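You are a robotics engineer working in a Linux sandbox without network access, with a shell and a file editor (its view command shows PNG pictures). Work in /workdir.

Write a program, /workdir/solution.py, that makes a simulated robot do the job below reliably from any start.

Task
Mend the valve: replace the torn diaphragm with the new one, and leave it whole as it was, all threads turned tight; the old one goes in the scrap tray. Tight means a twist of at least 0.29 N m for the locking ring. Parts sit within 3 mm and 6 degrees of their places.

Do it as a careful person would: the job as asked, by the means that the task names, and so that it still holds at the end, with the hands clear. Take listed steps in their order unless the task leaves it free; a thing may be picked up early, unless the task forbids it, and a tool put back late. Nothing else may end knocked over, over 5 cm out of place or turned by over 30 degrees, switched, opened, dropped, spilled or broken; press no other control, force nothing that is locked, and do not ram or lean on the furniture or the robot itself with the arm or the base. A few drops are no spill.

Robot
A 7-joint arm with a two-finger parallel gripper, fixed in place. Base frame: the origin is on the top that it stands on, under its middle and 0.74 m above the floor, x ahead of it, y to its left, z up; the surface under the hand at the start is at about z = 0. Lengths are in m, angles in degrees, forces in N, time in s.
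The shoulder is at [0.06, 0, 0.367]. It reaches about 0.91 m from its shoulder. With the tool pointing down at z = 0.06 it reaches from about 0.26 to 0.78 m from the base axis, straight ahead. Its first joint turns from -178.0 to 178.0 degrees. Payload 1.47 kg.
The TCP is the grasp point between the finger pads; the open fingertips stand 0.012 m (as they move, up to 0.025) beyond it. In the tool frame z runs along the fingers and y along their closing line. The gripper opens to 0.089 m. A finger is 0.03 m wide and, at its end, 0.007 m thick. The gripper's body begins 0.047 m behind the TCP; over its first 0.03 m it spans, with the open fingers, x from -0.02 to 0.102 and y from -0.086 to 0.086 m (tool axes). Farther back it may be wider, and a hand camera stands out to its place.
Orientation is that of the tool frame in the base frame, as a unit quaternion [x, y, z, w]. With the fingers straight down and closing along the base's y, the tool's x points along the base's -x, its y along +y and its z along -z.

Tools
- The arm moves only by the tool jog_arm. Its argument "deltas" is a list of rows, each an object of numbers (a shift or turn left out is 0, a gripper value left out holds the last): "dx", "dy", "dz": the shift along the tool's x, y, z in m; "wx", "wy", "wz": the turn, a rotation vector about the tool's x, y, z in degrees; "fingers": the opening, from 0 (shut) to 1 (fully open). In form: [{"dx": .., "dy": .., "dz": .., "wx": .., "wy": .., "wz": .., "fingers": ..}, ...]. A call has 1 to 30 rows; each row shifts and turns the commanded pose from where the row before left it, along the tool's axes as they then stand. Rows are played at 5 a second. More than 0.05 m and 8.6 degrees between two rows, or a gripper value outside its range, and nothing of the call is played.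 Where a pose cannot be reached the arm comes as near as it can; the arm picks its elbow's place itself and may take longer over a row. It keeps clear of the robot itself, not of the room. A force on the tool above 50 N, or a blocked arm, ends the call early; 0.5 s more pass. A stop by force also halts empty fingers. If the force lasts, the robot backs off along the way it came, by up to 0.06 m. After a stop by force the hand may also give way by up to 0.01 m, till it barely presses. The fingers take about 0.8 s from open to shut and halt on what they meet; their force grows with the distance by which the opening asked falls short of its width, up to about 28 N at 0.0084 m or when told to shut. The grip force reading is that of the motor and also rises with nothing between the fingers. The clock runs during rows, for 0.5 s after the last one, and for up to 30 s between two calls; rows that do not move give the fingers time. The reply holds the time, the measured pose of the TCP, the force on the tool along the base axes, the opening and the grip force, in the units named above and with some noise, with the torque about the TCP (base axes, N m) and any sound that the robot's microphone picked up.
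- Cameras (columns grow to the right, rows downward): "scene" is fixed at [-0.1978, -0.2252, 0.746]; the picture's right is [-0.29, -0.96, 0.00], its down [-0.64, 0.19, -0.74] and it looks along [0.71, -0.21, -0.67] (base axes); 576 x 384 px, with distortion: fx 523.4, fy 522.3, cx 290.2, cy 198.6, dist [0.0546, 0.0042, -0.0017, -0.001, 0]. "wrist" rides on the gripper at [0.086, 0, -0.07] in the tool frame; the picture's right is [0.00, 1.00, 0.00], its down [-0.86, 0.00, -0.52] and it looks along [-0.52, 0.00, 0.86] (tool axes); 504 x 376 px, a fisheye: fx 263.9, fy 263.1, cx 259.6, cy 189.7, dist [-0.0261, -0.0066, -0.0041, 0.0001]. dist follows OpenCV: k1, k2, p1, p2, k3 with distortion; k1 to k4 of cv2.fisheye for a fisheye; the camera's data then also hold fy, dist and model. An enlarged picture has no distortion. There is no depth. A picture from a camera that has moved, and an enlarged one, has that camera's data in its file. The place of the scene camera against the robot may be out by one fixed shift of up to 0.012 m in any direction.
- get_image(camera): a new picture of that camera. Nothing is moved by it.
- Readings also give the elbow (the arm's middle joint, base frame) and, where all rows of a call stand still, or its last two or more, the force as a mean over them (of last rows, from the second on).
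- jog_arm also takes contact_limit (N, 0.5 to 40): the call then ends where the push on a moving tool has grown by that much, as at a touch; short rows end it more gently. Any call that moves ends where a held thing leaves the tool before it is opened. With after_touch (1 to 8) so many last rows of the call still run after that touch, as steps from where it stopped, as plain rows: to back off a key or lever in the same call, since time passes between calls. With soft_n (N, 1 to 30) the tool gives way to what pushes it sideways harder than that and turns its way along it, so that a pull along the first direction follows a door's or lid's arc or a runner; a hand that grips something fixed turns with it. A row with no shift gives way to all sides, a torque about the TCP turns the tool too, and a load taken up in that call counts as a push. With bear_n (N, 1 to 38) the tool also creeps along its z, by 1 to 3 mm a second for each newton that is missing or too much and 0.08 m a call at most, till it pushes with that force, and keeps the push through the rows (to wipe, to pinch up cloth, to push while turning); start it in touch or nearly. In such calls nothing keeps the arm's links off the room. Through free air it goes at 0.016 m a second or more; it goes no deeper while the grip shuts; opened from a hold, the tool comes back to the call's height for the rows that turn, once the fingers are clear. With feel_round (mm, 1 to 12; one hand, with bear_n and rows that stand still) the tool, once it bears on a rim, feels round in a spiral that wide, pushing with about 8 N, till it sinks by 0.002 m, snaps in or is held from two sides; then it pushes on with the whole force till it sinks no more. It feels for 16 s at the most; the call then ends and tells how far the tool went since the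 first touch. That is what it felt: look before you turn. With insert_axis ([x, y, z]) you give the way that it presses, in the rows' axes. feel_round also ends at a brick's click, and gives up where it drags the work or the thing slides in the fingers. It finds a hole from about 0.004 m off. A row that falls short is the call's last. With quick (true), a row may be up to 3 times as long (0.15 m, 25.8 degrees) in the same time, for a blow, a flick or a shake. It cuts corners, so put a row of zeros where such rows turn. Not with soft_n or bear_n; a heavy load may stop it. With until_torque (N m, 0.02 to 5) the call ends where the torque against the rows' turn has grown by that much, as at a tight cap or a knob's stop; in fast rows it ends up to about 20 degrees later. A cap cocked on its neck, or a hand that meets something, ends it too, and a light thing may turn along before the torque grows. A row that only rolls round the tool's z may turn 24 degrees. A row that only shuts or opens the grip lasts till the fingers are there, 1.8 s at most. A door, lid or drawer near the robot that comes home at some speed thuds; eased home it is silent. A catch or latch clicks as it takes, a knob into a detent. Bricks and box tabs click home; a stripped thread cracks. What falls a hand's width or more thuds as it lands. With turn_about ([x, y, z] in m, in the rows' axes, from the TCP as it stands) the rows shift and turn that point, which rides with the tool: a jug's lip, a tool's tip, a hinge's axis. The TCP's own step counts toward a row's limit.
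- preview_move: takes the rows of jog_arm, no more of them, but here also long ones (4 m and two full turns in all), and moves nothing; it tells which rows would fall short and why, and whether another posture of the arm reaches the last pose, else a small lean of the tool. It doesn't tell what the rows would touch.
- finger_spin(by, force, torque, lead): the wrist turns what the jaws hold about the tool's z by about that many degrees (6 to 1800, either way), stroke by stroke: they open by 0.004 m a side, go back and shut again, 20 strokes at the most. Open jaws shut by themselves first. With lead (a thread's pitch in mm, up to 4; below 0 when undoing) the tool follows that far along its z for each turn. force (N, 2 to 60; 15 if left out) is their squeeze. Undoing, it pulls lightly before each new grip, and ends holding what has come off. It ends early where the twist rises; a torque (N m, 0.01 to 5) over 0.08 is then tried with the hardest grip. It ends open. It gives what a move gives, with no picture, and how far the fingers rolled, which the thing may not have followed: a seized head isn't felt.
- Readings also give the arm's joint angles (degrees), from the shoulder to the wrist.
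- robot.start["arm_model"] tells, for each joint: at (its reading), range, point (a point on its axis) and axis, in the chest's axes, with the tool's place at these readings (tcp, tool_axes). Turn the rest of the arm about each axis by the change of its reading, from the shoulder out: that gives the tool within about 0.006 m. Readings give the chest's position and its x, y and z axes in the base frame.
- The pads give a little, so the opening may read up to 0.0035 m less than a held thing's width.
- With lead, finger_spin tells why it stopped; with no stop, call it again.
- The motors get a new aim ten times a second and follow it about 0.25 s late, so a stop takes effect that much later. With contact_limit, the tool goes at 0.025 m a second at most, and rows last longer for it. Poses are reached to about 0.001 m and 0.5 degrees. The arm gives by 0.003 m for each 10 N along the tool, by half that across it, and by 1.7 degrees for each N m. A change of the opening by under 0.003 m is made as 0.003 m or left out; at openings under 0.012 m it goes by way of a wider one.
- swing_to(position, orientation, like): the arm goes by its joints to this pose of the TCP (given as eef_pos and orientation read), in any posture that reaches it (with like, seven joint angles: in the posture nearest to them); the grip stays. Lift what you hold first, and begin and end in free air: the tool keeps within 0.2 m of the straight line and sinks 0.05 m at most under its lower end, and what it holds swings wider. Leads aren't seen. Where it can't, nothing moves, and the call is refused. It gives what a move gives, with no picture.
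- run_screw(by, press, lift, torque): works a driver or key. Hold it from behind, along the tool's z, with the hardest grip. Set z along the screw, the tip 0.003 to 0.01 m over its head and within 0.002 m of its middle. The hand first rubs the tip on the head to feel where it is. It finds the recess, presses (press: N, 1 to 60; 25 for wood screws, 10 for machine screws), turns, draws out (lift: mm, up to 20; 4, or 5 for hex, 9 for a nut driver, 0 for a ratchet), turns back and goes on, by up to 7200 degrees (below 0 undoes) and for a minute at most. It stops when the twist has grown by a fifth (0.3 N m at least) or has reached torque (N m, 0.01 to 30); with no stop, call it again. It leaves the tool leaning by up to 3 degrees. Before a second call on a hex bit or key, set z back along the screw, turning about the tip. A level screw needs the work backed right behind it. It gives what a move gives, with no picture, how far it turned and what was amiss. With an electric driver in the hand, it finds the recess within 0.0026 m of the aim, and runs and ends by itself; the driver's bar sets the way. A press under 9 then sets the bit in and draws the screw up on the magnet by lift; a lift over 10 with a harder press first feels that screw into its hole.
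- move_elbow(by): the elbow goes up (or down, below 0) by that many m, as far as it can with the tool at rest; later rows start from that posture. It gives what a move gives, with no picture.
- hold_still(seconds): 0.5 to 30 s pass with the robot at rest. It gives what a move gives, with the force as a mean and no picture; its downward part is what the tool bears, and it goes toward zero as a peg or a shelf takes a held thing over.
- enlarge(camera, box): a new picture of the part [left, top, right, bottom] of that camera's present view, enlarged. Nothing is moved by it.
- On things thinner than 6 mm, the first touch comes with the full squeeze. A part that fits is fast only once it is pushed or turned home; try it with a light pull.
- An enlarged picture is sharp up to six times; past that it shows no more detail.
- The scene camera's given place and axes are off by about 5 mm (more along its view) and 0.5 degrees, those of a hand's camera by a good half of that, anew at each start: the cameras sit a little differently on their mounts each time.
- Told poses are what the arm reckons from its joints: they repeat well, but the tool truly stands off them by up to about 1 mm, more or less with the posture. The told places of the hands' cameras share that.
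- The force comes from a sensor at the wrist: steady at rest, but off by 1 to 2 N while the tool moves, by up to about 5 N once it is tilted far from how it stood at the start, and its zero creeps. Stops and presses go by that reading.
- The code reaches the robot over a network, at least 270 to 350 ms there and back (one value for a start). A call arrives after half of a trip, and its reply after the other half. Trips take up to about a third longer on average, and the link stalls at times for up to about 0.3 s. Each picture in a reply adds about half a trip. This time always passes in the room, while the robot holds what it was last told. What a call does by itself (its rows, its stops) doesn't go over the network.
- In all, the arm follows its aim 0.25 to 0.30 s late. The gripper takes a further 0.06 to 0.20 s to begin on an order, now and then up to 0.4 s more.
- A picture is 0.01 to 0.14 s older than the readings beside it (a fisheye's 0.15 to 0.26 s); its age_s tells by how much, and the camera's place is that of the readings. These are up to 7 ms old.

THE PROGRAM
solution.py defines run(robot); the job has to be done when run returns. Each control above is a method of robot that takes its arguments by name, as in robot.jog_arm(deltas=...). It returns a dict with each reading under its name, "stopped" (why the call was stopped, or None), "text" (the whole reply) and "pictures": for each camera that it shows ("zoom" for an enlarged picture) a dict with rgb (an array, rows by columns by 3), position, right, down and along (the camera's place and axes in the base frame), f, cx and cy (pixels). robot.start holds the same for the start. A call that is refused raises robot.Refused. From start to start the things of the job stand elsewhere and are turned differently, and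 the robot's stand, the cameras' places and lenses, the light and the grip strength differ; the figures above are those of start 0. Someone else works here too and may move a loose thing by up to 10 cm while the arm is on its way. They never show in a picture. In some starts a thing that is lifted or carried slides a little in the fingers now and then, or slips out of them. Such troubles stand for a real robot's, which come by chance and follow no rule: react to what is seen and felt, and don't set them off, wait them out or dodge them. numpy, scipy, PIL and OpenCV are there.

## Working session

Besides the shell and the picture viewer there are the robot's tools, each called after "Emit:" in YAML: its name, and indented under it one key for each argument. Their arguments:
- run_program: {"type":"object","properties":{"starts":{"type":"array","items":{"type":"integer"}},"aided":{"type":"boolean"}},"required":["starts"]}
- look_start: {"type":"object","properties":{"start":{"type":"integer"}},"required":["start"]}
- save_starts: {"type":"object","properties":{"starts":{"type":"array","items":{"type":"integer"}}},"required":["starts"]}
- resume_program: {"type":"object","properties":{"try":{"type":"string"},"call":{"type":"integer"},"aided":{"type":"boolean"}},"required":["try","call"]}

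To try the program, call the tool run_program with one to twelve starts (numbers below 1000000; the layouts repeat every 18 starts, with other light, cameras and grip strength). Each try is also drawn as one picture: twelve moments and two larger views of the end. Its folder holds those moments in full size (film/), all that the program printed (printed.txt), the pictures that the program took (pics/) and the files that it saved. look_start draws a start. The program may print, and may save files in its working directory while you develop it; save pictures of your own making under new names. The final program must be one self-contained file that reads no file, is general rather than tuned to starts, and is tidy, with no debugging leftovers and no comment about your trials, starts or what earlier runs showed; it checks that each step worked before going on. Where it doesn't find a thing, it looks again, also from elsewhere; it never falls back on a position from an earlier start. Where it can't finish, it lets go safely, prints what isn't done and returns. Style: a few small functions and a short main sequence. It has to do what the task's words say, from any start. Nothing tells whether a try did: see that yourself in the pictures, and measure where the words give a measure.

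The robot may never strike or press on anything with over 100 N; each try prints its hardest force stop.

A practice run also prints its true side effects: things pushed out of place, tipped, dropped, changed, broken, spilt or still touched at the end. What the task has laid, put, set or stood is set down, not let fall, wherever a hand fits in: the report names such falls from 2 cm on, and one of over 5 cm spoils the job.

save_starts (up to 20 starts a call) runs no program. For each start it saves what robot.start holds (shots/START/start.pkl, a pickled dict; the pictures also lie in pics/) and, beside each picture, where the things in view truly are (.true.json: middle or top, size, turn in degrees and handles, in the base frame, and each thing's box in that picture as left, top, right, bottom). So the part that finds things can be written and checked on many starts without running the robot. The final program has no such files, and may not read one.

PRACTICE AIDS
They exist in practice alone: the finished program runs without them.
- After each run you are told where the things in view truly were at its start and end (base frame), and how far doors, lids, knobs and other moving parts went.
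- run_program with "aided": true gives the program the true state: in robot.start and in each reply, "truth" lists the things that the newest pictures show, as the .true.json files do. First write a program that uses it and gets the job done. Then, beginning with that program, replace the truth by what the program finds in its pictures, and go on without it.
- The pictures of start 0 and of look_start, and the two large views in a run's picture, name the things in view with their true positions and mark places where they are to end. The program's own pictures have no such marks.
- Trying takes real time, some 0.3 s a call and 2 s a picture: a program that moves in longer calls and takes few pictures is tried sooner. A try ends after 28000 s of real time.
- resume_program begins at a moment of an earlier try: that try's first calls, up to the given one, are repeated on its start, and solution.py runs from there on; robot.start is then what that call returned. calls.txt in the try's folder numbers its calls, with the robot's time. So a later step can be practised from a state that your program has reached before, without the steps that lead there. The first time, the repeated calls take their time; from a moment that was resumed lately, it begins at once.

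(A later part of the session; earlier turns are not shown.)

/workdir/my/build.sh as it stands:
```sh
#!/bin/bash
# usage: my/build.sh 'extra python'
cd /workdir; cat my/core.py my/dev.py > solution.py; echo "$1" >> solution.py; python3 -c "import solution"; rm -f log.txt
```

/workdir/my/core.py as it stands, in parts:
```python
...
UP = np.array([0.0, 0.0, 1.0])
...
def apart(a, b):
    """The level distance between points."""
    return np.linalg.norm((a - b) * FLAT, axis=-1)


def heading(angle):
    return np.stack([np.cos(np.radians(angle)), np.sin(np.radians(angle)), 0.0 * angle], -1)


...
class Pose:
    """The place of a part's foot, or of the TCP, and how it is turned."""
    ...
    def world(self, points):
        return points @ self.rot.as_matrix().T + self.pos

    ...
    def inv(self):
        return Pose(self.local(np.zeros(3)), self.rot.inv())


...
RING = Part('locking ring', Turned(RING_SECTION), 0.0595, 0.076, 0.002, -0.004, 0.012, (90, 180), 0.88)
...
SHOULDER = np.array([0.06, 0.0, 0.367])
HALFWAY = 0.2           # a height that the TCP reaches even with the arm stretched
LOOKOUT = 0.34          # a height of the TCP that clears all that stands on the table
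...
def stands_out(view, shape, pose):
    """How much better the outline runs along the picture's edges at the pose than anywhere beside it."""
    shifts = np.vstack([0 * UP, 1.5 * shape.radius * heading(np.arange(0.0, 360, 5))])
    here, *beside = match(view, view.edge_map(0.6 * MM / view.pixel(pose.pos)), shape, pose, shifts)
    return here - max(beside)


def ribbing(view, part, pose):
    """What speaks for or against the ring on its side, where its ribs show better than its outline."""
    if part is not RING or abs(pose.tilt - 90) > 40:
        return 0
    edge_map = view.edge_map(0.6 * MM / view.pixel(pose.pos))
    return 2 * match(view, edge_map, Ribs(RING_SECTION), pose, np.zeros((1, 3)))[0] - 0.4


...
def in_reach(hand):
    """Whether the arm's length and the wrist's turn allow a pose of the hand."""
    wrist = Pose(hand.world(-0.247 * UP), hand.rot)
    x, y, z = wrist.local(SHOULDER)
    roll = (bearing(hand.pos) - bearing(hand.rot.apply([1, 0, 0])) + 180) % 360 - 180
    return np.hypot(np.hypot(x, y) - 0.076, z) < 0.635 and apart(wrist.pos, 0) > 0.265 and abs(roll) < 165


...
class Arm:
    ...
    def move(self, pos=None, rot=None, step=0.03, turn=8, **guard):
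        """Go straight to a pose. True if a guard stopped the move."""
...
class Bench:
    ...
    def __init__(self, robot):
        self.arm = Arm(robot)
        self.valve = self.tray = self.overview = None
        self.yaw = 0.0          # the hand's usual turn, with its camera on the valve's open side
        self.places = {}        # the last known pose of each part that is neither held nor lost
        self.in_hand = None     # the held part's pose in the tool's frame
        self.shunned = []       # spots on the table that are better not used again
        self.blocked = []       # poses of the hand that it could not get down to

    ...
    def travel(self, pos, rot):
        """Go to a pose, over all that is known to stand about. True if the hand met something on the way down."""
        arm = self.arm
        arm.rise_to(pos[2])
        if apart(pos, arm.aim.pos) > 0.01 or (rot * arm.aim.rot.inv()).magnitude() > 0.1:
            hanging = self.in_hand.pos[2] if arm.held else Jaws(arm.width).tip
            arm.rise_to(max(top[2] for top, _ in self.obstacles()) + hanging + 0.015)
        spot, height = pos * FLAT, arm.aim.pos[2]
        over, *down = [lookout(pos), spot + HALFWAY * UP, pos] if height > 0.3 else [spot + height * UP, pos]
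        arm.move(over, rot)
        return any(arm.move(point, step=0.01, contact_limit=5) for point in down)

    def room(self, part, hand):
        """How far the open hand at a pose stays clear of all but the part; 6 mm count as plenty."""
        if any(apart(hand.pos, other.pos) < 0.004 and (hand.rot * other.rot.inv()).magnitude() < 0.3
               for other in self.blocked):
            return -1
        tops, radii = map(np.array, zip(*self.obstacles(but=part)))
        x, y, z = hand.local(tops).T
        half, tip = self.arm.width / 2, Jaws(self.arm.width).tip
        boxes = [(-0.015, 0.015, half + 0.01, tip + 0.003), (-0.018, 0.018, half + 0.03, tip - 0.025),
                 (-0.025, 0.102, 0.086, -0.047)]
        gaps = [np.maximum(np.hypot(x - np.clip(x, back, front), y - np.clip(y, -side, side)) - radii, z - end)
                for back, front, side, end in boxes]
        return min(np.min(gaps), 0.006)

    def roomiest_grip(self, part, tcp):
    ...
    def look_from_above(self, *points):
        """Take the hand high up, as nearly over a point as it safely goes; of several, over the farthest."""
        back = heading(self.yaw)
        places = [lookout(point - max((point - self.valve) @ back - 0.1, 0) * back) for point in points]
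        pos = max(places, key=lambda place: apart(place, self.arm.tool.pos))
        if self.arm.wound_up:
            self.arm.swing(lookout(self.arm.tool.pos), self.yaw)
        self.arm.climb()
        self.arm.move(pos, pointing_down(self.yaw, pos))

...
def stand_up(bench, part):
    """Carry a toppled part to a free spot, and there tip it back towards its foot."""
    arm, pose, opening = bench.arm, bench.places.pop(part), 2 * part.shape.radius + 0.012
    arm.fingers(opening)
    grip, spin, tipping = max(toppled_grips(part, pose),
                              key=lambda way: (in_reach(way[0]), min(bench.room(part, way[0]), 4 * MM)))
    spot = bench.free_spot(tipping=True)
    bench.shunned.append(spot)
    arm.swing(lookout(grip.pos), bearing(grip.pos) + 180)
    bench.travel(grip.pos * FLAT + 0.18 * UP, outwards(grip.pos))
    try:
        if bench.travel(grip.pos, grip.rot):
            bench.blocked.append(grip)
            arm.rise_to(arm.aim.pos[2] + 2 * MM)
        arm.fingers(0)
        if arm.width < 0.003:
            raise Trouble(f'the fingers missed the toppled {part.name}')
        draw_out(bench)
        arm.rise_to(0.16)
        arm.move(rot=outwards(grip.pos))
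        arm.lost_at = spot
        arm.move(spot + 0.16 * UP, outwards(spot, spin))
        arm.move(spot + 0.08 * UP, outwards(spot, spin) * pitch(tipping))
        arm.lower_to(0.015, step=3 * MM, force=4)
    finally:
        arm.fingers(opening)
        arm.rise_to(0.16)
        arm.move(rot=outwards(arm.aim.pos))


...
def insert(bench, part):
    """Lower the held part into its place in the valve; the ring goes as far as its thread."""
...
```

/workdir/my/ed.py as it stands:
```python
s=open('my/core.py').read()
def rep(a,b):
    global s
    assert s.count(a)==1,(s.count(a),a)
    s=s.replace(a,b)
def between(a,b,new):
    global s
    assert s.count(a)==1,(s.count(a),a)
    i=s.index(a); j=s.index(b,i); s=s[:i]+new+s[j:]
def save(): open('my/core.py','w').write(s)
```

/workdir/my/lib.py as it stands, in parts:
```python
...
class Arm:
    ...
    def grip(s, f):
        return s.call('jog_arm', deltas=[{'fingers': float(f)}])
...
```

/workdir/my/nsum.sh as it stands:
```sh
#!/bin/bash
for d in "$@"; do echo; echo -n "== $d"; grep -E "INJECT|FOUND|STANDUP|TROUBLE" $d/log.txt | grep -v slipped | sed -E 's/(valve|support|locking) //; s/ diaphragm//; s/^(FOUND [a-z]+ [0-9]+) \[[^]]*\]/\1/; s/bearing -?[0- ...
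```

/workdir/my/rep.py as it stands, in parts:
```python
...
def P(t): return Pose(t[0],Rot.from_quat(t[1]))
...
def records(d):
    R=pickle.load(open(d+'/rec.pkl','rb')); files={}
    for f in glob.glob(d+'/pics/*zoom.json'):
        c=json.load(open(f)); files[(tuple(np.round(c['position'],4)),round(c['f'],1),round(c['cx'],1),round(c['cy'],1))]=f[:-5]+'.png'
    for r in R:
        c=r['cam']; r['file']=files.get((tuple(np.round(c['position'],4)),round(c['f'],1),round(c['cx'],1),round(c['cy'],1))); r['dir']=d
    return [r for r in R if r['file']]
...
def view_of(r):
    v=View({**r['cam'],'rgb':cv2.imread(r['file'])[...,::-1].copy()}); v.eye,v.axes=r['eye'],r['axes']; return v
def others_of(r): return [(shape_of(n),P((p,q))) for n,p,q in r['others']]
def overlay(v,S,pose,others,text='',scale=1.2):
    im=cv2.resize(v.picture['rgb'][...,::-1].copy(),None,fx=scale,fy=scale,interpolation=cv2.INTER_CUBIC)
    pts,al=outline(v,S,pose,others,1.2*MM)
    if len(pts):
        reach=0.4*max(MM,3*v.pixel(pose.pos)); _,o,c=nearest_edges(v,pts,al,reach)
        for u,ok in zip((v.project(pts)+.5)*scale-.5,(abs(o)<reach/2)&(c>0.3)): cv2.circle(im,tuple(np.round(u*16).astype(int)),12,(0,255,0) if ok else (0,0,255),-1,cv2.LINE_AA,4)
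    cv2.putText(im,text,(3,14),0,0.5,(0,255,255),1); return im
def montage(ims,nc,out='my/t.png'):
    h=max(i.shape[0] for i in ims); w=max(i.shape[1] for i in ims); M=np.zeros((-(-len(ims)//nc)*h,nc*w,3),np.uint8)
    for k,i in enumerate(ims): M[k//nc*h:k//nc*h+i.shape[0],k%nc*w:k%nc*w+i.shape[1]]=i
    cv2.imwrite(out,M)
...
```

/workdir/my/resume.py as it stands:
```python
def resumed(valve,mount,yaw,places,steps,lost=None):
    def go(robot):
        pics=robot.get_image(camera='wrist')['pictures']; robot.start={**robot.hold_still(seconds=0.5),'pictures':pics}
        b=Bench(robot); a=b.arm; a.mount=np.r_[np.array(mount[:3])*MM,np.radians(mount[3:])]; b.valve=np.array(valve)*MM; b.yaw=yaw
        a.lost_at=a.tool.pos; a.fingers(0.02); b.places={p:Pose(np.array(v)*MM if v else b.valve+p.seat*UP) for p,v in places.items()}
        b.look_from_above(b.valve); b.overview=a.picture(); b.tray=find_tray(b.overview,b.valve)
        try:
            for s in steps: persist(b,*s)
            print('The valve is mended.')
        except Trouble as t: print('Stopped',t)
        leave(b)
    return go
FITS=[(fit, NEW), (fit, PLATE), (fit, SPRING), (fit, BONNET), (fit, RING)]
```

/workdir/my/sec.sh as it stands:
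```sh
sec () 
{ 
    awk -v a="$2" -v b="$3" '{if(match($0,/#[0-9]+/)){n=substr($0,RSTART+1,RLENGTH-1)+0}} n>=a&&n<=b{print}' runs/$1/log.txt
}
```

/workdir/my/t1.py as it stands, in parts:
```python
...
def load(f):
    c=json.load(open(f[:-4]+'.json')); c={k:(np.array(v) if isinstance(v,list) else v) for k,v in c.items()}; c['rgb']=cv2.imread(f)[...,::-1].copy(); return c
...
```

Emit:
run_program:
  starts: [183,184,185,188,193,181]
  aided: true

```text
start 183: the program ran to its end; ended at 823 s after 485 calls; force stops 0; side effects: none; picture: runs/040_start183/film.png
truly, at the start (base frame, m): new diaphragm middle [0.319, -0.234, 0.011], turned -110.0 degrees; valve bonnet middle [0.375, -0.163, 0.093], turned -45.0 degrees; locking ring middle [0.375, -0.163, 0.074], turned -45.0 degrees; valve scrap top [0.487, -0.381, 0.004], turned -160.0 degrees; leaflet middle [0.529, -0.051, 0.133], turned -39.0 degrees; scrap tray middle [0.487, -0.381, 0.012], turned -160.0 degrees
truly, at the end (base frame, m): valve bonnet middle [0.375, -0.163, 0.093], turned -45.0 degrees; locking ring middle [0.375, -0.163, 0.074], turned -77.0 degrees; torn diaphragm middle [0.491, -0.38, 0.015], turned -45.0 degrees; valve scrap top [0.488, -0.382, 0.004], turned -159.0 degrees; leaflet middle [0.529, -0.051, 0.133], turned -39.0 degrees; scrap tray middle [0.488, -0.382, 0.012], turned -159.0 degrees
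Trying again, as the valve bonnet slipped out of the fingers.
The valve is mended.

start 184: the program ran to its end; ended at 865 s after 499 calls; force stops 0; side effects: none; picture: runs/040_start184/film.png
truly, at the start (base frame, m): new diaphragm middle [0.499, -0.553, 0.011], turned -130.0 degrees; valve bonnet middle [0.481, -0.269, 0.093], turned -45.0 degrees; locking ring middle [0.481, -0.269, 0.074], turned -45.0 degrees; valve scrap top [0.693, -0.41, 0.004], turned -45.0 degrees; clay plant pot middle [0.347, 0.304, 0.07], turned -115.0 degrees; leaflet middle [0.703, -0.122, 0.133], turned -47.0 degrees
truly, at the end (base frame, m): valve bonnet middle [0.481, -0.269, 0.093], turned -45.0 degrees; locking ring middle [0.481, -0.269, 0.074], turned -76.0 degrees; torn diaphragm middle [0.67, -0.398, 0.015], turned -48.0 degrees; valve scrap top [0.694, -0.411, 0.004], turned -45.0 degrees; leaflet middle [0.703, -0.122, 0.133], turned -47.0 degrees; scrap tray middle [0.694, -0.411, 0.012], turned -45.0 degrees
Trying again, as the locking ring slipped out of the fingers.
The valve is mended.

start 185: the program ran to its end; ended at 918 s after 423 calls; force stops 0; side effects: none; picture: runs/040_start185/film.png
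truly, at the start (base frame, m): new diaphragm middle [0.54, -0.448, 0.011], turned -155.0 degrees; valve bonnet middle [0.481, -0.269, 0.093], turned -45.0 degrees; locking ring middle [0.481, -0.269, 0.074], turned -45.0 degrees; valve scrap top [0.693, -0.41, 0.004], turned -45.0 degrees; leaflet middle [0.687, -0.086, 0.133], turned -50.0 degrees; clay plant pot middle [0.347, 0.304, 0.07], turned -115.0 degrees
truly, at the end (base frame, m): new diaphragm middle [0.54, -0.448, 0.011], turned -155.0 degrees; support plate middle [0.452, -0.419, 0.007], turned -45.0 degrees; valve spring middle [0.39, -0.359, 0.007], turned -45.0 degrees; valve bonnet middle [0.467, -0.508, 0.021], turned -45.0 degrees; locking ring middle [0.257, -0.328, 0.012], turned -127.0 degrees; torn diaphragm middle [0.658, -0.232, 0.011], turned -42.0 degrees; valve scrap top [0.693, -0.41, 0.004], turned -45.0 degrees; leaflet middle [0.693, -0.084, 0.133], turned -50.0 degrees; scrap tray middle [0.693, -0.41, 0.012], turned -45.0 degrees
Trying again, as the locking ring slipped out of the fingers.
Trying again, as the valve bonnet slipped out of the fingers.
Trying again, as the torn diaphragm slipped out of the fingers.
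Trying again, as the fingers missed the toppled torn diaphragm.
Trying again, as the fingers missed the toppled torn diaphragm.
Stopped, as the fingers missed the toppled torn diaphragm. Not done: scrap the torn diaphragm, fit the new diaphragm, fit the support plate, fit the valve spring, fit the valve bonnet, fit the locking ring.

start 188: the program ran to its end; ended at 860 s after 494 calls; force stops 0; side effects: none; picture: runs/040_start188/film.png
truly, at the start (base frame, m): new diaphragm middle [0.533, -0.365, 0.011], turned 47.0 degrees; valve bonnet middle [0.41, -0.198, 0.093], turned -45.0 degrees; locking ring middle [0.41, -0.198, 0.074], turned -45.0 degrees; valve scrap top [0.361, -0.303, 0.004], turned -57.0 degrees; leaflet middle [0.588, -0.07, 0.133], turned -49.0 degrees; clay plant pot middle [0.276, 0.375, 0.07], turned -115.0 degrees
truly, at the end (base frame, m): valve bonnet middle [0.411, -0.199, 0.093], turned -45.0 degrees; locking ring middle [0.41, -0.198, 0.074], turned -73.0 degrees; torn diaphragm middle [0.366, -0.302, 0.015], turned -40.0 degrees; valve scrap top [0.361, -0.303, 0.004], turned -57.0 degrees; scrap tray middle [0.361, -0.303, 0.012], turned -57.0 degrees; leaflet middle [0.588, -0.07, 0.133], turned -49.0 degrees
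Trying again, as the torn diaphragm slipped out of the fingers.
The valve is mended.

start 193: the program ran to its end; ended at 1014 s after 538 calls; force stops 0; side effects: none; picture: runs/040_start193/film.png
truly, at the start (base frame, m): new diaphragm middle [0.416, -0.19, 0.011], turned -90.0 degrees; valve bonnet middle [0.304, -0.233, 0.093], turned -45.0 degrees; locking ring middle [0.304, -0.233, 0.074], turned -45.0 degrees; valve scrap top [0.516, -0.375, 0.004], turned -45.0 degrees; leaflet middle [0.554, -0.095, 0.133], turned -39.0 degrees; scrap tray middle [0.516, -0.375, 0.012], turned -45.0 degrees
truly, at the end (base frame, m): valve bonnet middle [0.304, -0.234, 0.093], turned -109.0 degrees; locking ring middle [0.304, -0.233, 0.074], turned -50.0 degrees; torn diaphragm middle [0.518, -0.372, 0.015], turned -45.0 degrees; valve scrap top [0.516, -0.375, 0.004], turned -45.0 degrees; leaflet middle [0.554, -0.095, 0.133], turned -39.0 degrees; scrap tray middle [0.516, -0.375, 0.012], turned -45.0 degrees
Trying again, as the locking ring slipped out of the fingers.
Trying again, as the valve spring slipped out of the fingers.
Trying again, as the valve bonnet slipped out of the fingers.
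Trying again, as the locking ring slipped out of the fingers.
The valve is mended.

start 181: the program ran to its end; ended at 1089 s after 594 calls; force stops 0; side effects: none; picture: runs/040_start181/film.png
truly, at the start (base frame, m): new diaphragm middle [0.45, -0.329, 0.011], turned 84.0 degrees; valve bonnet middle [0.481, -0.198, 0.093], turned -45.0 degrees; locking ring middle [0.481, -0.198, 0.074], turned -45.0 degrees; valve scrap top [0.625, -0.417, 0.004], turned -50.0 degrees; leaflet middle [0.722, -0.112, 0.133], turned -36.0 degrees; clay plant pot middle [0.347, 0.375, 0.07], turned -115.0 degrees
truly, at the end (base frame, m): valve bonnet middle [0.482, -0.199, 0.093], turned 129.0 degrees; locking ring middle [0.481, -0.198, 0.074], turned -48.0 degrees; torn diaphragm middle [0.619, -0.416, 0.015], turned -52.0 degrees; valve scrap top [0.625, -0.417, 0.004], turned -50.0 degrees; leaflet middle [0.722, -0.112, 0.133], turned -36.0 degrees; scrap tray middle [0.625, -0.417, 0.012], turned -50.0 degrees
Trying again, as the locking ring slipped out of the fingers.
Trying again, as the torn diaphragm slipped out of the fingers.
Trying again, as the valve bonnet slipped out of the fingers.
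The valve is mended.
```

```bash
cd /workdir; W=600 my/nsum.sh runs/040_*; echo; . my/sec.sh; grep -n -E "STANDUP|FOUND|TROUBLE" runs/040_start185/log.txt | tail -12; sec 040_start185 345 385 | grep -v "SEE.*lying" | cut -c1-230
```

```text
== runs/040_start181
ring park carry 7/11 | F ring 96 t0 err [1 -0 0] true [-123 110 12] 0
torn scrap carry 0/1 | F torn 237 t0 err [1 -0 -0] true [-73 -247 15] 0 | F bonnet 397 t0 err [1 -0 -0] true [-250 -10 21] 0
bonnet fit up 9/10 | F bonnet 429 t110 err [1 -0 1] true [-254 39 19] 110 | SU | F bonnet 455 t0 err [1 -0 -0] true [-145 -146 21] 0

== runs/040_start183
bonnet park down 3/10 | F bonnet 147 t0 err [0 -0 -0] true [-169 60 21] 0

== runs/040_start184
ring park down 2/12 | F ring 109 t0 err [-0 -0 0] true [-202 125 12] 0

== runs/040_start185
ring park up 4/6 | F ring 105 t0 err [-0 -0 -0] true [1 0 80] 0
bonnet park carry 3/9 | F bonnet 245 t0 err [-0 -1 -0] true [-112 -49 21] 0
torn scrap carry 3/8 | F torn 358 t132 err [-1 -1 0] true [147 -106 11] 132 | SU | T 367 the fingers missed the toppled torn | F torn 384 t132 err [-0 -1 0] true [147 -106 11] 132 | SU | T 393 the fingers missed the toppled torn | F torn 410 t133 err [-0 -2 0] true [147 -106 11] 132 | SU | T 419 the fingers missed the toppled torn

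== runs/040_start188
torn scrap down 2/9 | F torn 216 t0 err [1 0 -0] true [-102 -47 15] 0

== runs/040_start193
ring park down 4/12 | F ring 108 t0 err [-1 -0 -0] true [-168 -174 12] 0
spring park down 2/10 | F spring 185 t0 err [-1 -0 -0] true [-109 -142 7] 0
bonnet fit carry 2/6 | F bonnet 380 t0 err [-0 -0 -1] true [-73 1 21] 0
ring fit carry 5/8 | F ring 452 t0 err [-1 0 0] true [-289 -56 12] 0

250:TROUBLE 235 the valve bonnet slipped out of the fingers
274:FOUND valve bonnet 245 [441.9 -388.4 0.4] tilt 0 bearing 112 err [-0.1 -1.4 -0.1] true [-112.6 -49.9 21.0] 0
377:TROUBLE 343 the torn diaphragm slipped out of the fingers
418:FOUND torn diaphragm 358 [656.0 -242.0 18.7] tilt 132 bearing 83 err [-1.0 -1.8 0.4] true [147.1 -106.7 11.0] 132
419:STANDUP torn diaphragm 358
429:TROUBLE 367 the fingers missed the toppled torn diaphragm
475:FOUND torn diaphragm 384 [656.4 -242.1 18.7] tilt 132 bearing 83 err [-0.5 -1.9 0.4] true [147.1 -106.7 11.0] 132
476:STANDUP torn diaphragm 384
486:TROUBLE 393 the fingers missed the toppled torn diaphragm
531:FOUND torn diaphragm 410 [656.7 -242.1 18.8] tilt 133 bearing 82 err [-0.1 -2.1 0.3] true [147.1 -106.7 11.0] 132
532:STANDUP torn diaphragm 410
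542:TROUBLE 419 the fingers missed the toppled torn diaphragm
   #345 t700.9 3  p[572.1 -335.3 200.3] w16.1 F[0.0, -0.4, -0.3] M0.01 J[-27, 32, -6, 95, 5, 48, 95]  
   #346 t703.2 7  p[581.0 -341.2 339.2] w16.1 F[-0.1, -0.1, -0.6] M0.01 J[-27, 27, -8, 79, 4, 69, 96]  
   #347 t704.5 2  p[581.0 -341.3 338.9] w16.1 F[-0.1, -0.1, -0.3] M-0.02 J[-28, 36, -8, 63, 4, 84, 96]  
   #348 t705.9 zoom seconds=0.5 p[580.9 -341.4 339.0] w16.1 F[-0.1, -0.2, -0.4] M-0.02 J[-28, 36, -8, 63, 4, 84, 96]  
   #350 t708.0 zoom seconds=0.5 p[580.9 -341.4 339.0] w16.1 F[-0.1, -0.2, -0.3] M-0.02 J[-28, 36, -8, 63, 4, 84, 96]  
  RECOG torn diaphragm 351 [611.6 -145.6 0.0] false none
   #352 t715.4 zoom seconds=0.5 p[580.9 -341.4 339.0] w16.1 F[-0.1, -0.1, -0.4] M-0.02 J[-28, 36, -8, 63, 4, 84, 96]  
  RECOG torn diaphragm 353 [739.6 -301.6 0.0] false none
   #354 t723.0 zoom seconds=0.5 p[580.9 -341.4 339.0] w16.1 F[-0.1, 0.0, -0.4] M-0.02 J[-28, 36, -8, 63, 4, 84, 96]  
  LIKE torn diaphragm 355 [653.6 -203.6 0.0] 1.10 tilt 132 err [0.3 -2.1 -0.1]
  RECOG torn diaphragm 355 [653.6 -203.6 0.0] true -> 1.10 tilt 132 err [0.3 -2.1 -0.1]
   #356 t730.7 4  p[579.7 -222.8 344.2] w16.1 F[0.3, -0.2, -0.7] M-0.01 J[-20, 21, -3, 85, 2, 77, 107]  
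   #357 t732.1 zoom seconds=0.5 p[580.2 -222.3 344.5] w16.1 F[0.1, 0.1, -0.3] M0.0 J[-20, 21, -3, 84, 2, 77, 107]  
  LIKE torn diaphragm 358 [658.3 -234.1 0.0] 0.97 tilt 132 err [-1.0 -1.8 0.4]
  RECOG torn diaphragm 358 [658.3 -234.1 0.0] true -> 0.97 tilt 132 err [-1.0 -1.8 0.4]
FOUND torn diaphragm 358 [656.0 -242.0 18.7] tilt 132 bearing 83 err [-1.0 -1.8 0.4] true [147.1 -106.7 11.0] 132
STANDUP torn diaphragm 358
   #359 t740.3 1  p[580.2 -222.3 344.4] w52.8 F[0.1, 0.0, -0.4] M0.0 J[-20, 21, -3, 84, 2, 77, 107]  
   #360 t743.9 swing  p[641.8 -226.8 340.0] w52.8 F[0.0, 0.1, -0.5] M-0.01 J[-20, 31, -1, 71, 0, 76, -2]  
   #361 t745.3 1  p[641.0 -225.6 339.8] w52.8 F[-0.1, -0.1, -0.4] M-0.01 J[-20, 30, -1, 72, 0, 76, -2]  
   #362 t751.7 15 contact_limit=5 p[656.2 -231.9 200.5] w52.8 F[-0.3, -0.1, -0.3] M0.0 J[-20, 40, -1, 80, 0, 58, -2]  
   #363 t753.5 2 contact_limit=5 p[656.2 -232.2 180.4] w52.8 F[0.0, -0.1, -0.5] M0.0 J[-20, 41, -1, 81, 0, 56, -2]  
   #364 t757.2 14  p[656.3 -231.5 180.4] w52.8 F[0.2, 0.0, -0.8] M-0.01 J[-14, 41, 2, 86, -38, 56, -72]  
   #365 t760.3 15 contact_limit=5 p[656.5 -231.9 137.7] w52.8 F[-0.2, -0.1, -0.5] M0.03 J[-13, 45, 1, 86, -40, 52, -69] STOP 
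   #366 t761.4 1  p[656.8 -231.7 139.8] w52.8 F[0.1, 0.0, -0.6] M0.0 J[-13, 45, 1, 86, -40, 52, -69]  
   #367 t763.2 1  p[656.8 -231.7 139.6] w0.0 F[0.0, 0.0, -0.6] M0.01 J[-13, 45, 1, 86, -40, 52, -69]  
TROUBLE 367 the fingers missed the toppled torn diaphragm
   #368 t765.0 1  p[656.8 -231.7 139.5] w52.8 F[0.0, -0.1, -0.7] M0.01 J[-13, 45, 1, 86, -40, 52, -69]  
   #369 t766.3 2  p[656.3 -232.1 160.1] w52.8 F[0.1, 0.2, -0.4] M0.01 J[-13, 43, 1, 86, -39, 54, -70]  
   #370 t770.0 14  p[655.7 -231.8 160.1] w52.8 F[0.0, -0.1, -0.6] M0.0 J[-19, 43, -1, 82, 1, 54, -2]  
SEARCH torn diaphragm 370
   #371 t771.4 2  p[655.9 -231.7 200.3] w52.8 F[0.1, 0.1, -1.0] M-0.01 J[-19, 40, -2, 80, 1, 58, -2]  
   #372 t773.9 8  p[640.9 -226.0 340.7] w52.8 F[0.2, -0.3, -0.8] M0.0 J[-19, 30, -2, 72, 1, 76, -2]  
   #373 t777.8 15  p[570.0 -332.9 340.4] w52.8 F[0.1, 0.4, -0.6] M0.0 J[-16, 29, -23, 77, 11, 75, 92]  
   #374 t779.2 zoom seconds=0.5 p[569.9 -333.1 341.0] w52.8 F[0.1, 0.1, -0.2] M-0.01 J[-16, 29, -23, 77, 11, 75, 92]  
   #376 t781.5 zoom seconds=0.5 p[569.9 -333.1 341.0] w52.8 F[0.2, 0.0, -0.2] M-0.01 J[-16, 29, -23, 77, 11, 75, 92]  
  RECOG torn diaphragm 377 [609.6 -139.6 0.0] false none
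   #378 t789.2 zoom seconds=0.5 p[569.9 -333.1 341.0] w52.8 F[0.2, 0.0, -0.3] M0.0 J[-16, 29, -23, 77, 11, 75, 92]  
  RECOG torn diaphragm 379 [743.6 -301.6 0.0] false none
   #380 t796.8 zoom seconds=0.5 p[569.9 -333.1 341.0] w52.8 F[0.2, 0.0, -0.3] M-0.01 J[-16, 29, -23, 77, 11, 75, 92]  
  LIKE torn diaphragm 381 [655.6 -205.6 0.0] 1.13 tilt 132 err [0.1 -1.9 0.2]
  RECOG torn diaphragm 381 [655.6 -205.6 0.0] true -> 1.13 tilt 132 err [0.1 -1.9 0.2]
   #382 t805.1 4  p[568.1 -214.2 339.8] w52.8 F[-0.1, -0.1, -0.8] M0.0 J[-4, 16, -21, 95, 6, 69, 104]  
   #383 t806.5 zoom seconds=0.5 p[568.4 -214.0 340.2] w52.8 F[0.0, -0.3, -0.6] M0.0 J[-4, 16, -21, 95, 6, 69, 104]  
  LIKE torn diaphragm 384 [658.1 -233.9 0.0] 1.01 tilt 132 err [-0.5 -1.9 0.4]
  RECOG torn diaphragm 384 [658.1 -233.9 0.0] true -> 1.01 tilt 132 err [-0.5 -1.9 0.4]
FOUND torn diaphragm 384 [656.4 -242.1 18.7] tilt 132 bearing 83 err [-0.5 -1.9 0.4] true [147.1 -106.7 11.0] 132
STANDUP torn diaphragm 384
   #385 t813.8 1  p[568.4 -214.0 340.1] w52.8 F[0.0, -0.3, -0.7] M0.0 J[-4, 16, -21, 95, 6, 69, 104]  
```

```bash
cd /workdir; python3 - <<'E'
exec(open('my/ed.py').read())
rep('''        return any(arm.move(point, step=0.01, contact_limit=5) for point in down)
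''','''        met = any(arm.move(point, step=0.01, contact_limit=5) for point in down)
        if met:
            self.blocked.append(arm.aim)
        return met
''')
rep('''        if any(apart(hand.pos, other.pos) < 0.004 and (hand.rot * other.rot.inv()).magnitude() < 0.3
               for other in self.blocked):
            return -1
''','''        for stop in self.blocked:
            beneath = apart(hand.pos, stop.pos) < max(0.004, 0.2 * (stop.pos - hand.pos)[2])
            if beneath and (hand.rot * stop.rot.inv()).magnitude() < 0.3:
                return -1
''')
rep('''        return min(np.min(gaps), 0.006)
''','''        corners = hand.world(np.array([[0.102, 0.086, -0.047], [0.102, -0.086, -0.047], [0, 0, -0.25]]))
        behind = OPEN_DEPTH - np.max((corners - self.valve) @ heading(self.yaw))
        return min(np.min(gaps), 0.006 + min(behind, 0) / 20)
''')
rep('''        if bench.travel(grip.pos, grip.rot):
            bench.blocked.append(grip)
''','''        if bench.travel(grip.pos, grip.rot):
''')
rep("# poses of the hand that it could not get down to","# poses in which the hand met something on its way down")
rep('''HALFWAY = 0.2 ''','''OPEN_DEPTH = 0.16       # how far behind the valve the hand goes without need; the cameras see little there
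HALFWAY = 0.2 ''')
save()
E
awk 'length>120' my/core.py; python3 - <<'E'
import json,glob,numpy as np
for s in range(18):
    T={}
    for f in glob.glob(f'/workdir/shots/{s}/pics/*.true.json'):
        d=json.load(open(f))
        for t in (d if isinstance(d,list) else d.get('things',[])): T[t['name']]=t
    if s==0: print(T.get('leaflet'))
    v=np.array(T['locking ring']['centre']); b=np.array([.707,.707,0]); a=np.array([-.707,.707,0])
    print(s,{k:(round((np.array(T[k].get('centre',T[k].get('top')))-v)@b,2),round((np.array(T[k].get('centre',T[k].get('top')))-v)@a,2)) for k in T if k not in('locking ring','valve bonnet','valve scrap')}.__repr__().replace('np.float64',''))
E
```

```text
None
0 {'new diaphragm': ((-0.12), (-0.16))}
1 {'new diaphragm': ((-0.11), (-0.07))}
2 {'new diaphragm': ((-0.13), (0.02)), 'leaflet': ((0.23), (0.08)), 'clay plant pot': ((0.31), (0.5))}
3 {'new diaphragm': ((-0.09), (-0.01)), 'leaflet': ((0.19), (-0.03)), 'scrap tray': ((-0.07), (-0.23))}
4 {'new diaphragm': ((-0.19), (-0.21)), 'scrap tray': ((0.05), (-0.25)), 'leaflet': ((0.26), (-0.05))}
5 {'new diaphragm': ((-0.08), (-0.17)), 'leaflet': ((0.28), (-0.02))}
6 {'new diaphragm': ((-0.12), (-0.11)), 'leaflet': ((0.26), (0.01))}
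7 {'new diaphragm': ((-0.08), (-0.24)), 'leaflet': ((0.2), (0.11)), 'clay plant pot': ((0.31), (0.5))}
8 {'new diaphragm': ((-0.03), (-0.21)), 'scrap tray': ((-0.11), (-0.04)), 'leaflet': ((0.22), (-0.04))}
9 {'new diaphragm': ((-0.16), (-0.08)), 'leaflet': ((0.2), (0.12))}
10 {'new diaphragm': ((-0.09), (-0.2)), 'leaflet': ((0.26), (-0.02)), 'scrap tray': ((0.05), (-0.25))}
11 {'new diaphragm': ((-0.11), (-0.13)), 'leaflet': ((0.26), (0.07)), 'clay plant pot': ((0.31), (0.5))}
12 {'new diaphragm': ((-0.18), (-0.15)), 'leaflet': ((0.24), (-0.07)), 'scrap tray': ((0.05), (-0.25))}
13 {'new diaphragm': ((0.11), (-0.05))}
14 {'new diaphragm': ((-0.15), (-0.08)), 'leaflet': ((0.25), (-0.09)), 'scrap tray': ((0.03), (-0.18))}
15 {'new diaphragm': ((-0.15), (-0.15))}
16 {'new diaphragm': ((0.09), (-0.08)), 'leaflet': ((0.24), (0.05))}
17 {'new diaphragm': ((-0.08), (-0.14))}
```

```bash
cd /workdir; python3 - <<'E'
exec(open('my/ed.py').read())
rep('''        corners = hand.world(np.array([[0.102, 0.086, -0.047], [0.102, -0.086, -0.047], [0, 0, -0.25]]))
        behind = OPEN_DEPTH - np.max((corners - self.valve) @ heading(self.yaw))
        return min(np.min(gaps), 0.006 + min(behind, 0) / 20)
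''','''        too_deep = max((hand.world(-WRIST * UP) - self.valve) @ heading(self.yaw) - OPEN_DEPTH, 0)
        return min(np.min(gaps), 0.006 - too_deep / 20)
''')
rep("wrist = Pose(hand.world(-0.247 * UP), hand.rot)","wrist = Pose(hand.world(-WRIST * UP), hand.rot)")
rep('''OPEN_DEPTH = 0.16       # how far behind the valve the hand goes without need; the cameras see little there
''','''WRIST = 0.247           # how far it is behind the TCP
OPEN_DEPTH = 0.12       # how far behind the valve the wrist goes without need; the cameras see little there
''')
rep("max((point - self.valve) @ back - 0.1, 0)","max((point - self.valve) @ back - OPEN_DEPTH, 0)")
rep("OPEN_DEPTH = 0.12 ","OPEN_DEPTH = 0.10 ")
save()
E
awk 'length>120' my/core.py; grep -E "MOUNT" runs/040_start185/log.txt runs/039_start188/log.txt runs/039_start183/log.txt runs/039_start193/log.txt; grep -E "STANDUP|SEARCH|SEE.*new diaphragm" runs/039_start188/log.txt runs/039_start183/log.txt runs/039_start193/log.txt | grep -v lying | cut -c1-150 | grep -v "share 0.[0-4]"; sed -n 340,346p runs/040_start185/calls.txt
```

```text
runs/040_start185/log.txt:MOUNT [-1.4 -0.9 6.3] [ 0.17 -0.15 -0.08] valve [480.2 -269.9 66.0] yaw 48.0
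runs/039_start188/log.txt:MOUNT [-2.0 -0.8 -3.2] [ 0.03 -0.3  -0.13] valve [409.9 -197.2 66.0] yaw 42.0
runs/039_start183/log.txt:MOUNT [-0.2 1.1 0.2] [0.1  0.04 0.  ] valve [375.3 -163.0 66.0] yaw 42.0
runs/039_start193/log.txt:MOUNT [-1.6 2.3 -3.3] [-0.12 -0.05  0.  ] valve [303.7 -233.7 66.0] yaw 41.0
runs/039_start188/log.txt:  SEE #7 new diaphragm survey<run share 0.85 at [532.9 -359.8 -2.2] tilt 0.0 dguess [1.5 1.4 -2.2] err [-0.1 5.2 -2.2] ttilt
runs/039_start188/log.txt:SEARCH locking ring 90
runs/039_start188/log.txt:STANDUP locking ring 125
runs/039_start188/log.txt:SEARCH locking ring 141
runs/039_start188/log.txt:STANDUP locking ring 151
runs/039_start188/log.txt:SEARCH locking ring 167
runs/039_start188/log.txt:SEARCH locking ring 264
runs/039_start188/log.txt:SEARCH locking ring 359
runs/039_start183/log.txt:  SEE #6 new diaphragm survey<run share 0.95 at [319.6 -234.6 -0.0] tilt 0.0 dguess [0.3 1.5 -0.0] err [0.6 -0.6 -0.0] ttilt
runs/039_start183/log.txt:SEARCH locking ring 99
runs/039_start183/log.txt:SEARCH new diaphragm 112
runs/039_start183/log.txt:SEARCH new diaphragm 124
runs/039_start183/log.txt:  SEE #175 new diaphragm reach_round<reach_round share 0.92 at [318.7 -232.7 -0.0] tilt 0.2 dguess [0.3 0.4 0.1] err [0.7 -0
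runs/039_start183/log.txt:  SEE #185 new diaphragm reach_round<reach_round share 0.94 at [318.6 -232.7 0.0] tilt 0.3 dguess [-0.1 0.1 0.0] err [0.6 -0
runs/039_start183/log.txt:  SEE #201 new diaphragm set_down<park share 0.91 at [240.1 -253.4 -0.2] tilt 0.1 dguess [-0.3 -0.4 -0.2] err [-78.0 -21.4 -
runs/039_start183/log.txt:SEARCH locking ring 201
runs/039_start183/log.txt:STANDUP locking ring 210
runs/039_start183/log.txt:SEARCH locking ring 226
runs/039_start183/log.txt:SEARCH locking ring 314
runs/039_start183/log.txt:SEARCH locking ring 408
runs/039_start193/log.txt:  SEE #6 new diaphragm survey<run share 0.84 at [412.4 -189.6 -3.3] tilt 0.0 dguess [1.1 3.5 -3.3] err [-3.6 0.4 -3.3] ttilt
runs/039_start193/log.txt:SEARCH locking ring 86
runs/039_start193/log.txt:STANDUP locking ring 196
runs/039_start193/log.txt:SEARCH locking ring 212
runs/039_start193/log.txt:SEARCH locking ring 311
runs/039_start193/log.txt:SEARCH locking ring 403
340 690.7 s jog_arm
341 692.2 s jog_arm
342 693.9 s jog_arm
343 697.8 s jog_arm
344 699.4 s jog_arm
345 700.9 s jog_arm
346 703.2 s jog_arm
```

```bash
cd /workdir; my/build.sh "$(cat my/resume.py)
IN={p:None for p in (TORN,PLATE,SPRING,BONNET)}
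_run=resumed([409.9,-197.2,66],[-2.0,-0.8,-3.2,0.03,-0.3,-0.13],42.0,{**IN,NEW:[533,-363,0]},[(park,RING)])"
```

```text
(no output)
```

Emit:
resume_program:
  try: "039_start188"
  call: 167
  aided: true

```text
start 188: the program ran to its end; ended at 645 s after 76 calls; force stops 0; side effects: none; picture: runs/041_start188/film.png
truly, at the start (base frame, m): new diaphragm middle [0.533, -0.365, 0.011], turned 47.0 degrees; valve bonnet middle [0.41, -0.198, 0.093], turned -45.0 degrees; locking ring middle [0.41, -0.198, 0.074], turned -45.0 degrees; valve scrap top [0.361, -0.303, 0.004], turned -57.0 degrees; leaflet middle [0.588, -0.07, 0.133], turned -49.0 degrees; clay plant pot middle [0.276, 0.375, 0.07], turned -115.0 degrees
truly, at the end (base frame, m): new diaphragm middle [0.533, -0.365, 0.011], turned 47.0 degrees; valve bonnet middle [0.41, -0.198, 0.093], turned -45.0 degrees; locking ring middle [0.484, -0.498, 0.012], turned 127.0 degrees; valve scrap top [0.359, -0.305, 0.004], turned -59.0 degrees; scrap tray middle [0.359, -0.305, 0.012], turned -59.0 degrees
The valve is mended.
```

```bash
cd /workdir; my/build.sh "$(cat my/resume.py)
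IN={p:None for p in (TORN,PLATE,SPRING,BONNET)}
_run=resumed([375.3,-163.0,66],[-0.2,1.1,0.2,0.1,0.04,0],42.0,{**IN,NEW:[240,-253,0]},[(park,RING)])"
```

```text
(no output)
```

Emit:
resume_program:
  try: "039_start183"
  call: 226
  aided: true

```text
start 183: the program ran to its end; ended at 1195 s after 185 calls; force stops 0; side effects: none; picture: runs/042_start183/film.png
truly, at the start (base frame, m): new diaphragm middle [0.319, -0.234, 0.011], turned -110.0 degrees; valve bonnet middle [0.375, -0.163, 0.093], turned -45.0 degrees; locking ring middle [0.375, -0.163, 0.074], turned -45.0 degrees; valve scrap top [0.487, -0.381, 0.004], turned -160.0 degrees; leaflet middle [0.529, -0.051, 0.133], turned -39.0 degrees; scrap tray middle [0.487, -0.381, 0.012], turned -160.0 degrees
truly, at the end (base frame, m): new diaphragm middle [0.239, -0.253, 0.011], turned -63.0 degrees; valve bonnet middle [0.375, -0.163, 0.093], turned -45.0 degrees; locking ring middle [0.345, -0.314, 0.012], turned -37.0 degrees; valve scrap top [0.487, -0.381, 0.004], turned -160.0 degrees; scrap tray middle [0.487, -0.381, 0.012], turned -160.0 degrees; leaflet middle [0.529, -0.051, 0.133], turned -39.0 degrees
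The valve is mended.
```

```bash
cd /workdir; my/build.sh "$(cat my/resume.py)
IN={p:None for p in (TORN,PLATE,SPRING,BONNET)}
_run=resumed([303.7,-233.7,66],[-1.6,2.3,-3.3,-0.12,-0.05,0],41.0,{**IN,NEW:[415,-190,0]},[(park,RING)])"
```

```text
(no output)
```

Emit:
resume_program:
  try: "039_start193"
  call: 86
  aided: true

```text
start 193: the program ran to its end; ended at 1663 s after 368 calls; force stops 0; side effects: none; picture: runs/043_start193/film.png
truly, at the start (base frame, m): new diaphragm middle [0.416, -0.19, 0.011], turned -90.0 degrees; valve bonnet middle [0.304, -0.233, 0.093], turned -45.0 degrees; locking ring middle [0.304, -0.233, 0.074], turned -45.0 degrees; valve scrap top [0.516, -0.375, 0.004], turned -45.0 degrees; leaflet middle [0.554, -0.095, 0.133], turned -39.0 degrees; scrap tray middle [0.516, -0.375, 0.012], turned -45.0 degrees
truly, at the end (base frame, m): new diaphragm middle [0.416, -0.19, 0.011], turned -90.0 degrees; valve bonnet middle [0.303, -0.233, 0.093], turned -45.0 degrees; locking ring middle [0.332, -0.435, 0.03], turned 37.0 degrees; valve scrap top [0.516, -0.375, 0.004], turned -45.0 degrees; leaflet middle [0.554, -0.095, 0.133], turned -39.0 degrees; scrap tray middle [0.516, -0.375, 0.012], turned -45.0 degrees
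Trying again, as the locking ring cannot be found.
Trying again, as the locking ring cannot be found.
Trying again, as the locking ring cannot be found.
Stopped the locking ring cannot be found
```

```bash
cd /workdir; my/build.sh "$(cat my/resume.py)
_run=resumed([480.2,-269.9,66],[-1.4,-0.9,6.3,0.17,-0.15,-0.08],48.0,{NEW:[540,-448,0],PLATE:[452,-419,0],SPRING:[390,-359,0],BONNET:[467,-508,0],RING:[257,-328,0]},[(scrap,TORN)])"
```

```text
(no output)
```

Emit:
resume_program:
  try: "040_start185"
  call: 343
  aided: true

```text
start 185: the program ran to its end; ended at 1077 s after 161 calls; force stops 0; side effects: none; picture: runs/044_start185/film.png
truly, at the start (base frame, m): new diaphragm middle [0.54, -0.448, 0.011], turned -155.0 degrees; valve bonnet middle [0.481, -0.269, 0.093], turned -45.0 degrees; locking ring middle [0.481, -0.269, 0.074], turned -45.0 degrees; valve scrap top [0.693, -0.41, 0.004], turned -45.0 degrees; leaflet middle [0.687, -0.086, 0.133], turned -50.0 degrees; clay plant pot middle [0.347, 0.304, 0.07], turned -115.0 degrees
truly, at the end (base frame, m): new diaphragm middle [0.54, -0.448, 0.011], turned -155.0 degrees; support plate middle [0.452, -0.419, 0.007], turned -45.0 degrees; valve spring middle [0.39, -0.359, 0.007], turned -45.0 degrees; valve bonnet middle [0.467, -0.508, 0.021], turned -45.0 degrees; locking ring middle [0.257, -0.328, 0.012], turned -127.0 degrees; torn diaphragm middle [0.67, -0.399, 0.015], turned -110.0 degrees; valve scrap top [0.693, -0.41, 0.004], turned -45.0 degrees; scrap tray middle [0.693, -0.41, 0.012], turned -45.0 degrees; leaflet middle [0.687, -0.086, 0.133], turned -50.0 degrees; plastic plant pot middle [1.054, -0.403, 0.06], turned -115.0 degrees
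The valve is mended.
```

```bash
cd /workdir; for d in 041_start188 042_start183 043_start193; do echo == $d; grep -E "FOUND|STANDUP|TROUBLE|RECOG.*true" runs/$d/log.txt | cut -c1-140 | head -32; done; python3 - <<'E'
import sys; sys.path.insert(0,'my')
from rep import *
import collections
ims=[]
for d in ['runs/043_start193']:
    R=records(d); G=collections.defaultdict(list)
    for r in R:
        if r['name']=='locking ring' and r['who'][0].startswith('lying') and r['truth'] and apart(r['spot'],np.array(r['truth']['centre']))<0.05: G[r['n']].append(r)
    for n,rs in list(G.items())[:8]:
        v=view_of(rs[0]); r=max(rs,key=lambda r:r['share']+ribbing(v,RING,P(r['pose'])));  p=P(r['pose'])
        ims.append(overlay(v,RING.shape,p,others_of(r),f"{d[-3:]} {n} {r['share']:.2f} {stands_out(v,RING.shape,p):.2f} {ribbing(v,RING,p):.2f} t{p.tilt:.0f}",0.7))
montage(ims,4)
E
```

```text
== 041_start188
  RECOG locking ring 12 [324.4 -465.9 0.0] true -> 0.96 tilt 88 err [3.0 0.7 -0.9]
  RECOG locking ring 15 [329.0 -462.3 0.0] true -> 0.80 tilt 89 err [2.3 0.5 -0.9]
FOUND locking ring 15 [321.7 -452.5 28.9] tilt 89 bearing -57 err [2.3 0.5 -0.9] true [-240.2 -141.4 30.0] 90
STANDUP locking ring 15
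  RECOG locking ring 38 [431.9 -423.2 0.0] true -> 1.24 tilt 0 err [1.4 0.7 0.1]
  RECOG locking ring 41 [423.4 -428.3 0.0] true -> 1.16 tilt 0 err [1.0 0.7 0.5]
FOUND locking ring 41 [423.1 -428.4 0.5] tilt 0 bearing 152 err [1.0 0.7 0.5] true [-146.1 -180.4 12.0] 0
== 042_start183
  RECOG locking ring 13 [364.5 -445.1 0.0] true none
  RECOG locking ring 29 [352.2 -448.9 0.0] true -> 1.04 tilt 89 err [1.1 -1.1 -0.8]
  RECOG locking ring 32 [366.1 -445.1 0.0] true -> 0.84 tilt 90 err [1.6 0.2 -2.2]
FOUND locking ring 32 [374.8 -452.6 27.8] tilt 90 bearing 133 err [1.6 0.2 -2.2] true [-195.7 -201.9 30.0] 90
STANDUP locking ring 32
  RECOG locking ring 55 [404.3 -495.0 0.0] true none
  RECOG locking ring 71 [382.0 -486.8 0.0] true none
  RECOG locking ring 77 [412.2 -507.8 0.0] true -> 0.95 tilt 89 err [2.1 -0.5 -0.6]
  RECOG locking ring 80 [394.1 -495.5 0.0] true none
  RECOG locking ring 89 [392.4 -478.2 0.0] true -> 0.85 tilt 90 err [-2.8 0.2 -1.3]
  RECOG locking ring 92 [389.2 -494.8 0.0] true -> 0.85 tilt 90 err [2.9 -0.1 -1.8]
  RECOG locking ring 99 [398.6 -485.2 0.0] true none
FOUND locking ring 130 [389.4 -505.8 28.1] tilt 90 bearing 63 err [2.9 -0.1 -1.8] true [-209.7 -257.9 30.0] 90
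STANDUP locking ring 130
  RECOG locking ring 153 [372.3 -416.0 0.0] true -> 1.23 tilt 0 err [0.7 -0.6 0.6]
  RECOG locking ring 156 [365.7 -423.6 0.0] true -> 1.19 tilt 0 err [1.1 -0.6 0.4]
FOUND locking ring 156 [366.1 -423.6 0.4] tilt 0 bearing -111 err [1.1 -0.6 0.4] true [-181.6 -186.3 12.0] 0
== 043_start193
  RECOG locking ring 12 [290.9 -341.2 0.0] true -> 1.17 tilt 89 err [0.9 -0.4 -2.5]
  RECOG locking ring 15 [291.9 -339.4 0.0] true -> 1.02 tilt 89 err [0.6 -0.8 -1.7]
FOUND locking ring 15 [279.9 -337.0 28.1] tilt 89 bearing -13 err [0.6 -0.8 -1.7] true [-78.7 -71.1 30.0] 90
STANDUP locking ring 15
  RECOG locking ring 38 [326.7 -437.7 0.0] true none
  RECOG locking ring 52 [311.8 -433.6 0.0] true -> 0.73 tilt 90 err [1.8 1.6 -1.1]
  RECOG locking ring 55 [333.8 -433.4 0.0] true none
  RECOG locking ring 65 [340.9 -428.1 0.0] true -> 0.96 tilt 91 err [2.9 2.2 -1.4]
  RECOG locking ring 68 [334.9 -432.8 0.0] true none
  RECOG locking ring 79 [327.6 -439.8 0.0] true none
  RECOG locking ring 90 [347.8 -422.2 0.0] true none
TROUBLE 116 the locking ring cannot be found
NOTFOUND locking ring 116  true [-110.7 -170.5 30.0] 90
  RECOG locking ring 121 [326.7 -437.7 0.0] true none
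  RECOG locking ring 135 [311.8 -435.6 0.0] true -> 0.66 tilt 90 err [1.6 2.1 -1.6]
  RECOG locking ring 138 [333.6 -432.9 0.0] true none
  RECOG locking ring 148 [340.9 -428.1 0.0] true -> 1.02 tilt 90 err [3.2 1.3 -1.8]
  RECOG locking ring 151 [335.2 -433.7 0.0] true none
  RECOG locking ring 162 [325.6 -439.8 0.0] true -> 0.71 tilt 91 err [0.7 -0.5 -1.3]
  RECOG locking ring 165 [332.7 -435.5 0.0] true none
  RECOG locking ring 176 [347.8 -422.2 0.0] true none
TROUBLE 202 the locking ring cannot be found
NOTFOUND locking ring 202  true [-110.7 -170.5 30.0] 90
  RECOG locking ring 207 [328.7 -437.7 0.0] true none
  RECOG locking ring 221 [311.8 -433.6 0.0] true -> 0.69 tilt 90 err [1.8 3.1 -1.7]
  RECOG locking ring 224 [333.8 -431.9 0.0] true none
  RECOG locking ring 234 [340.9 -428.1 0.0] true -> 0.95 tilt 91 err [1.1 1.1 -1.9]
  RECOG locking ring 237 [333.1 -433.9 0.0] true none
  RECOG locking ring 248 [325.6 -439.8 0.0] true none
  RECOG locking ring 259 [347.8 -422.2 0.0] true none
TROUBLE 285 the locking ring cannot be found
NOTFOUND locking ring 285  true [-110.7 -170.5 30.0] 90
```

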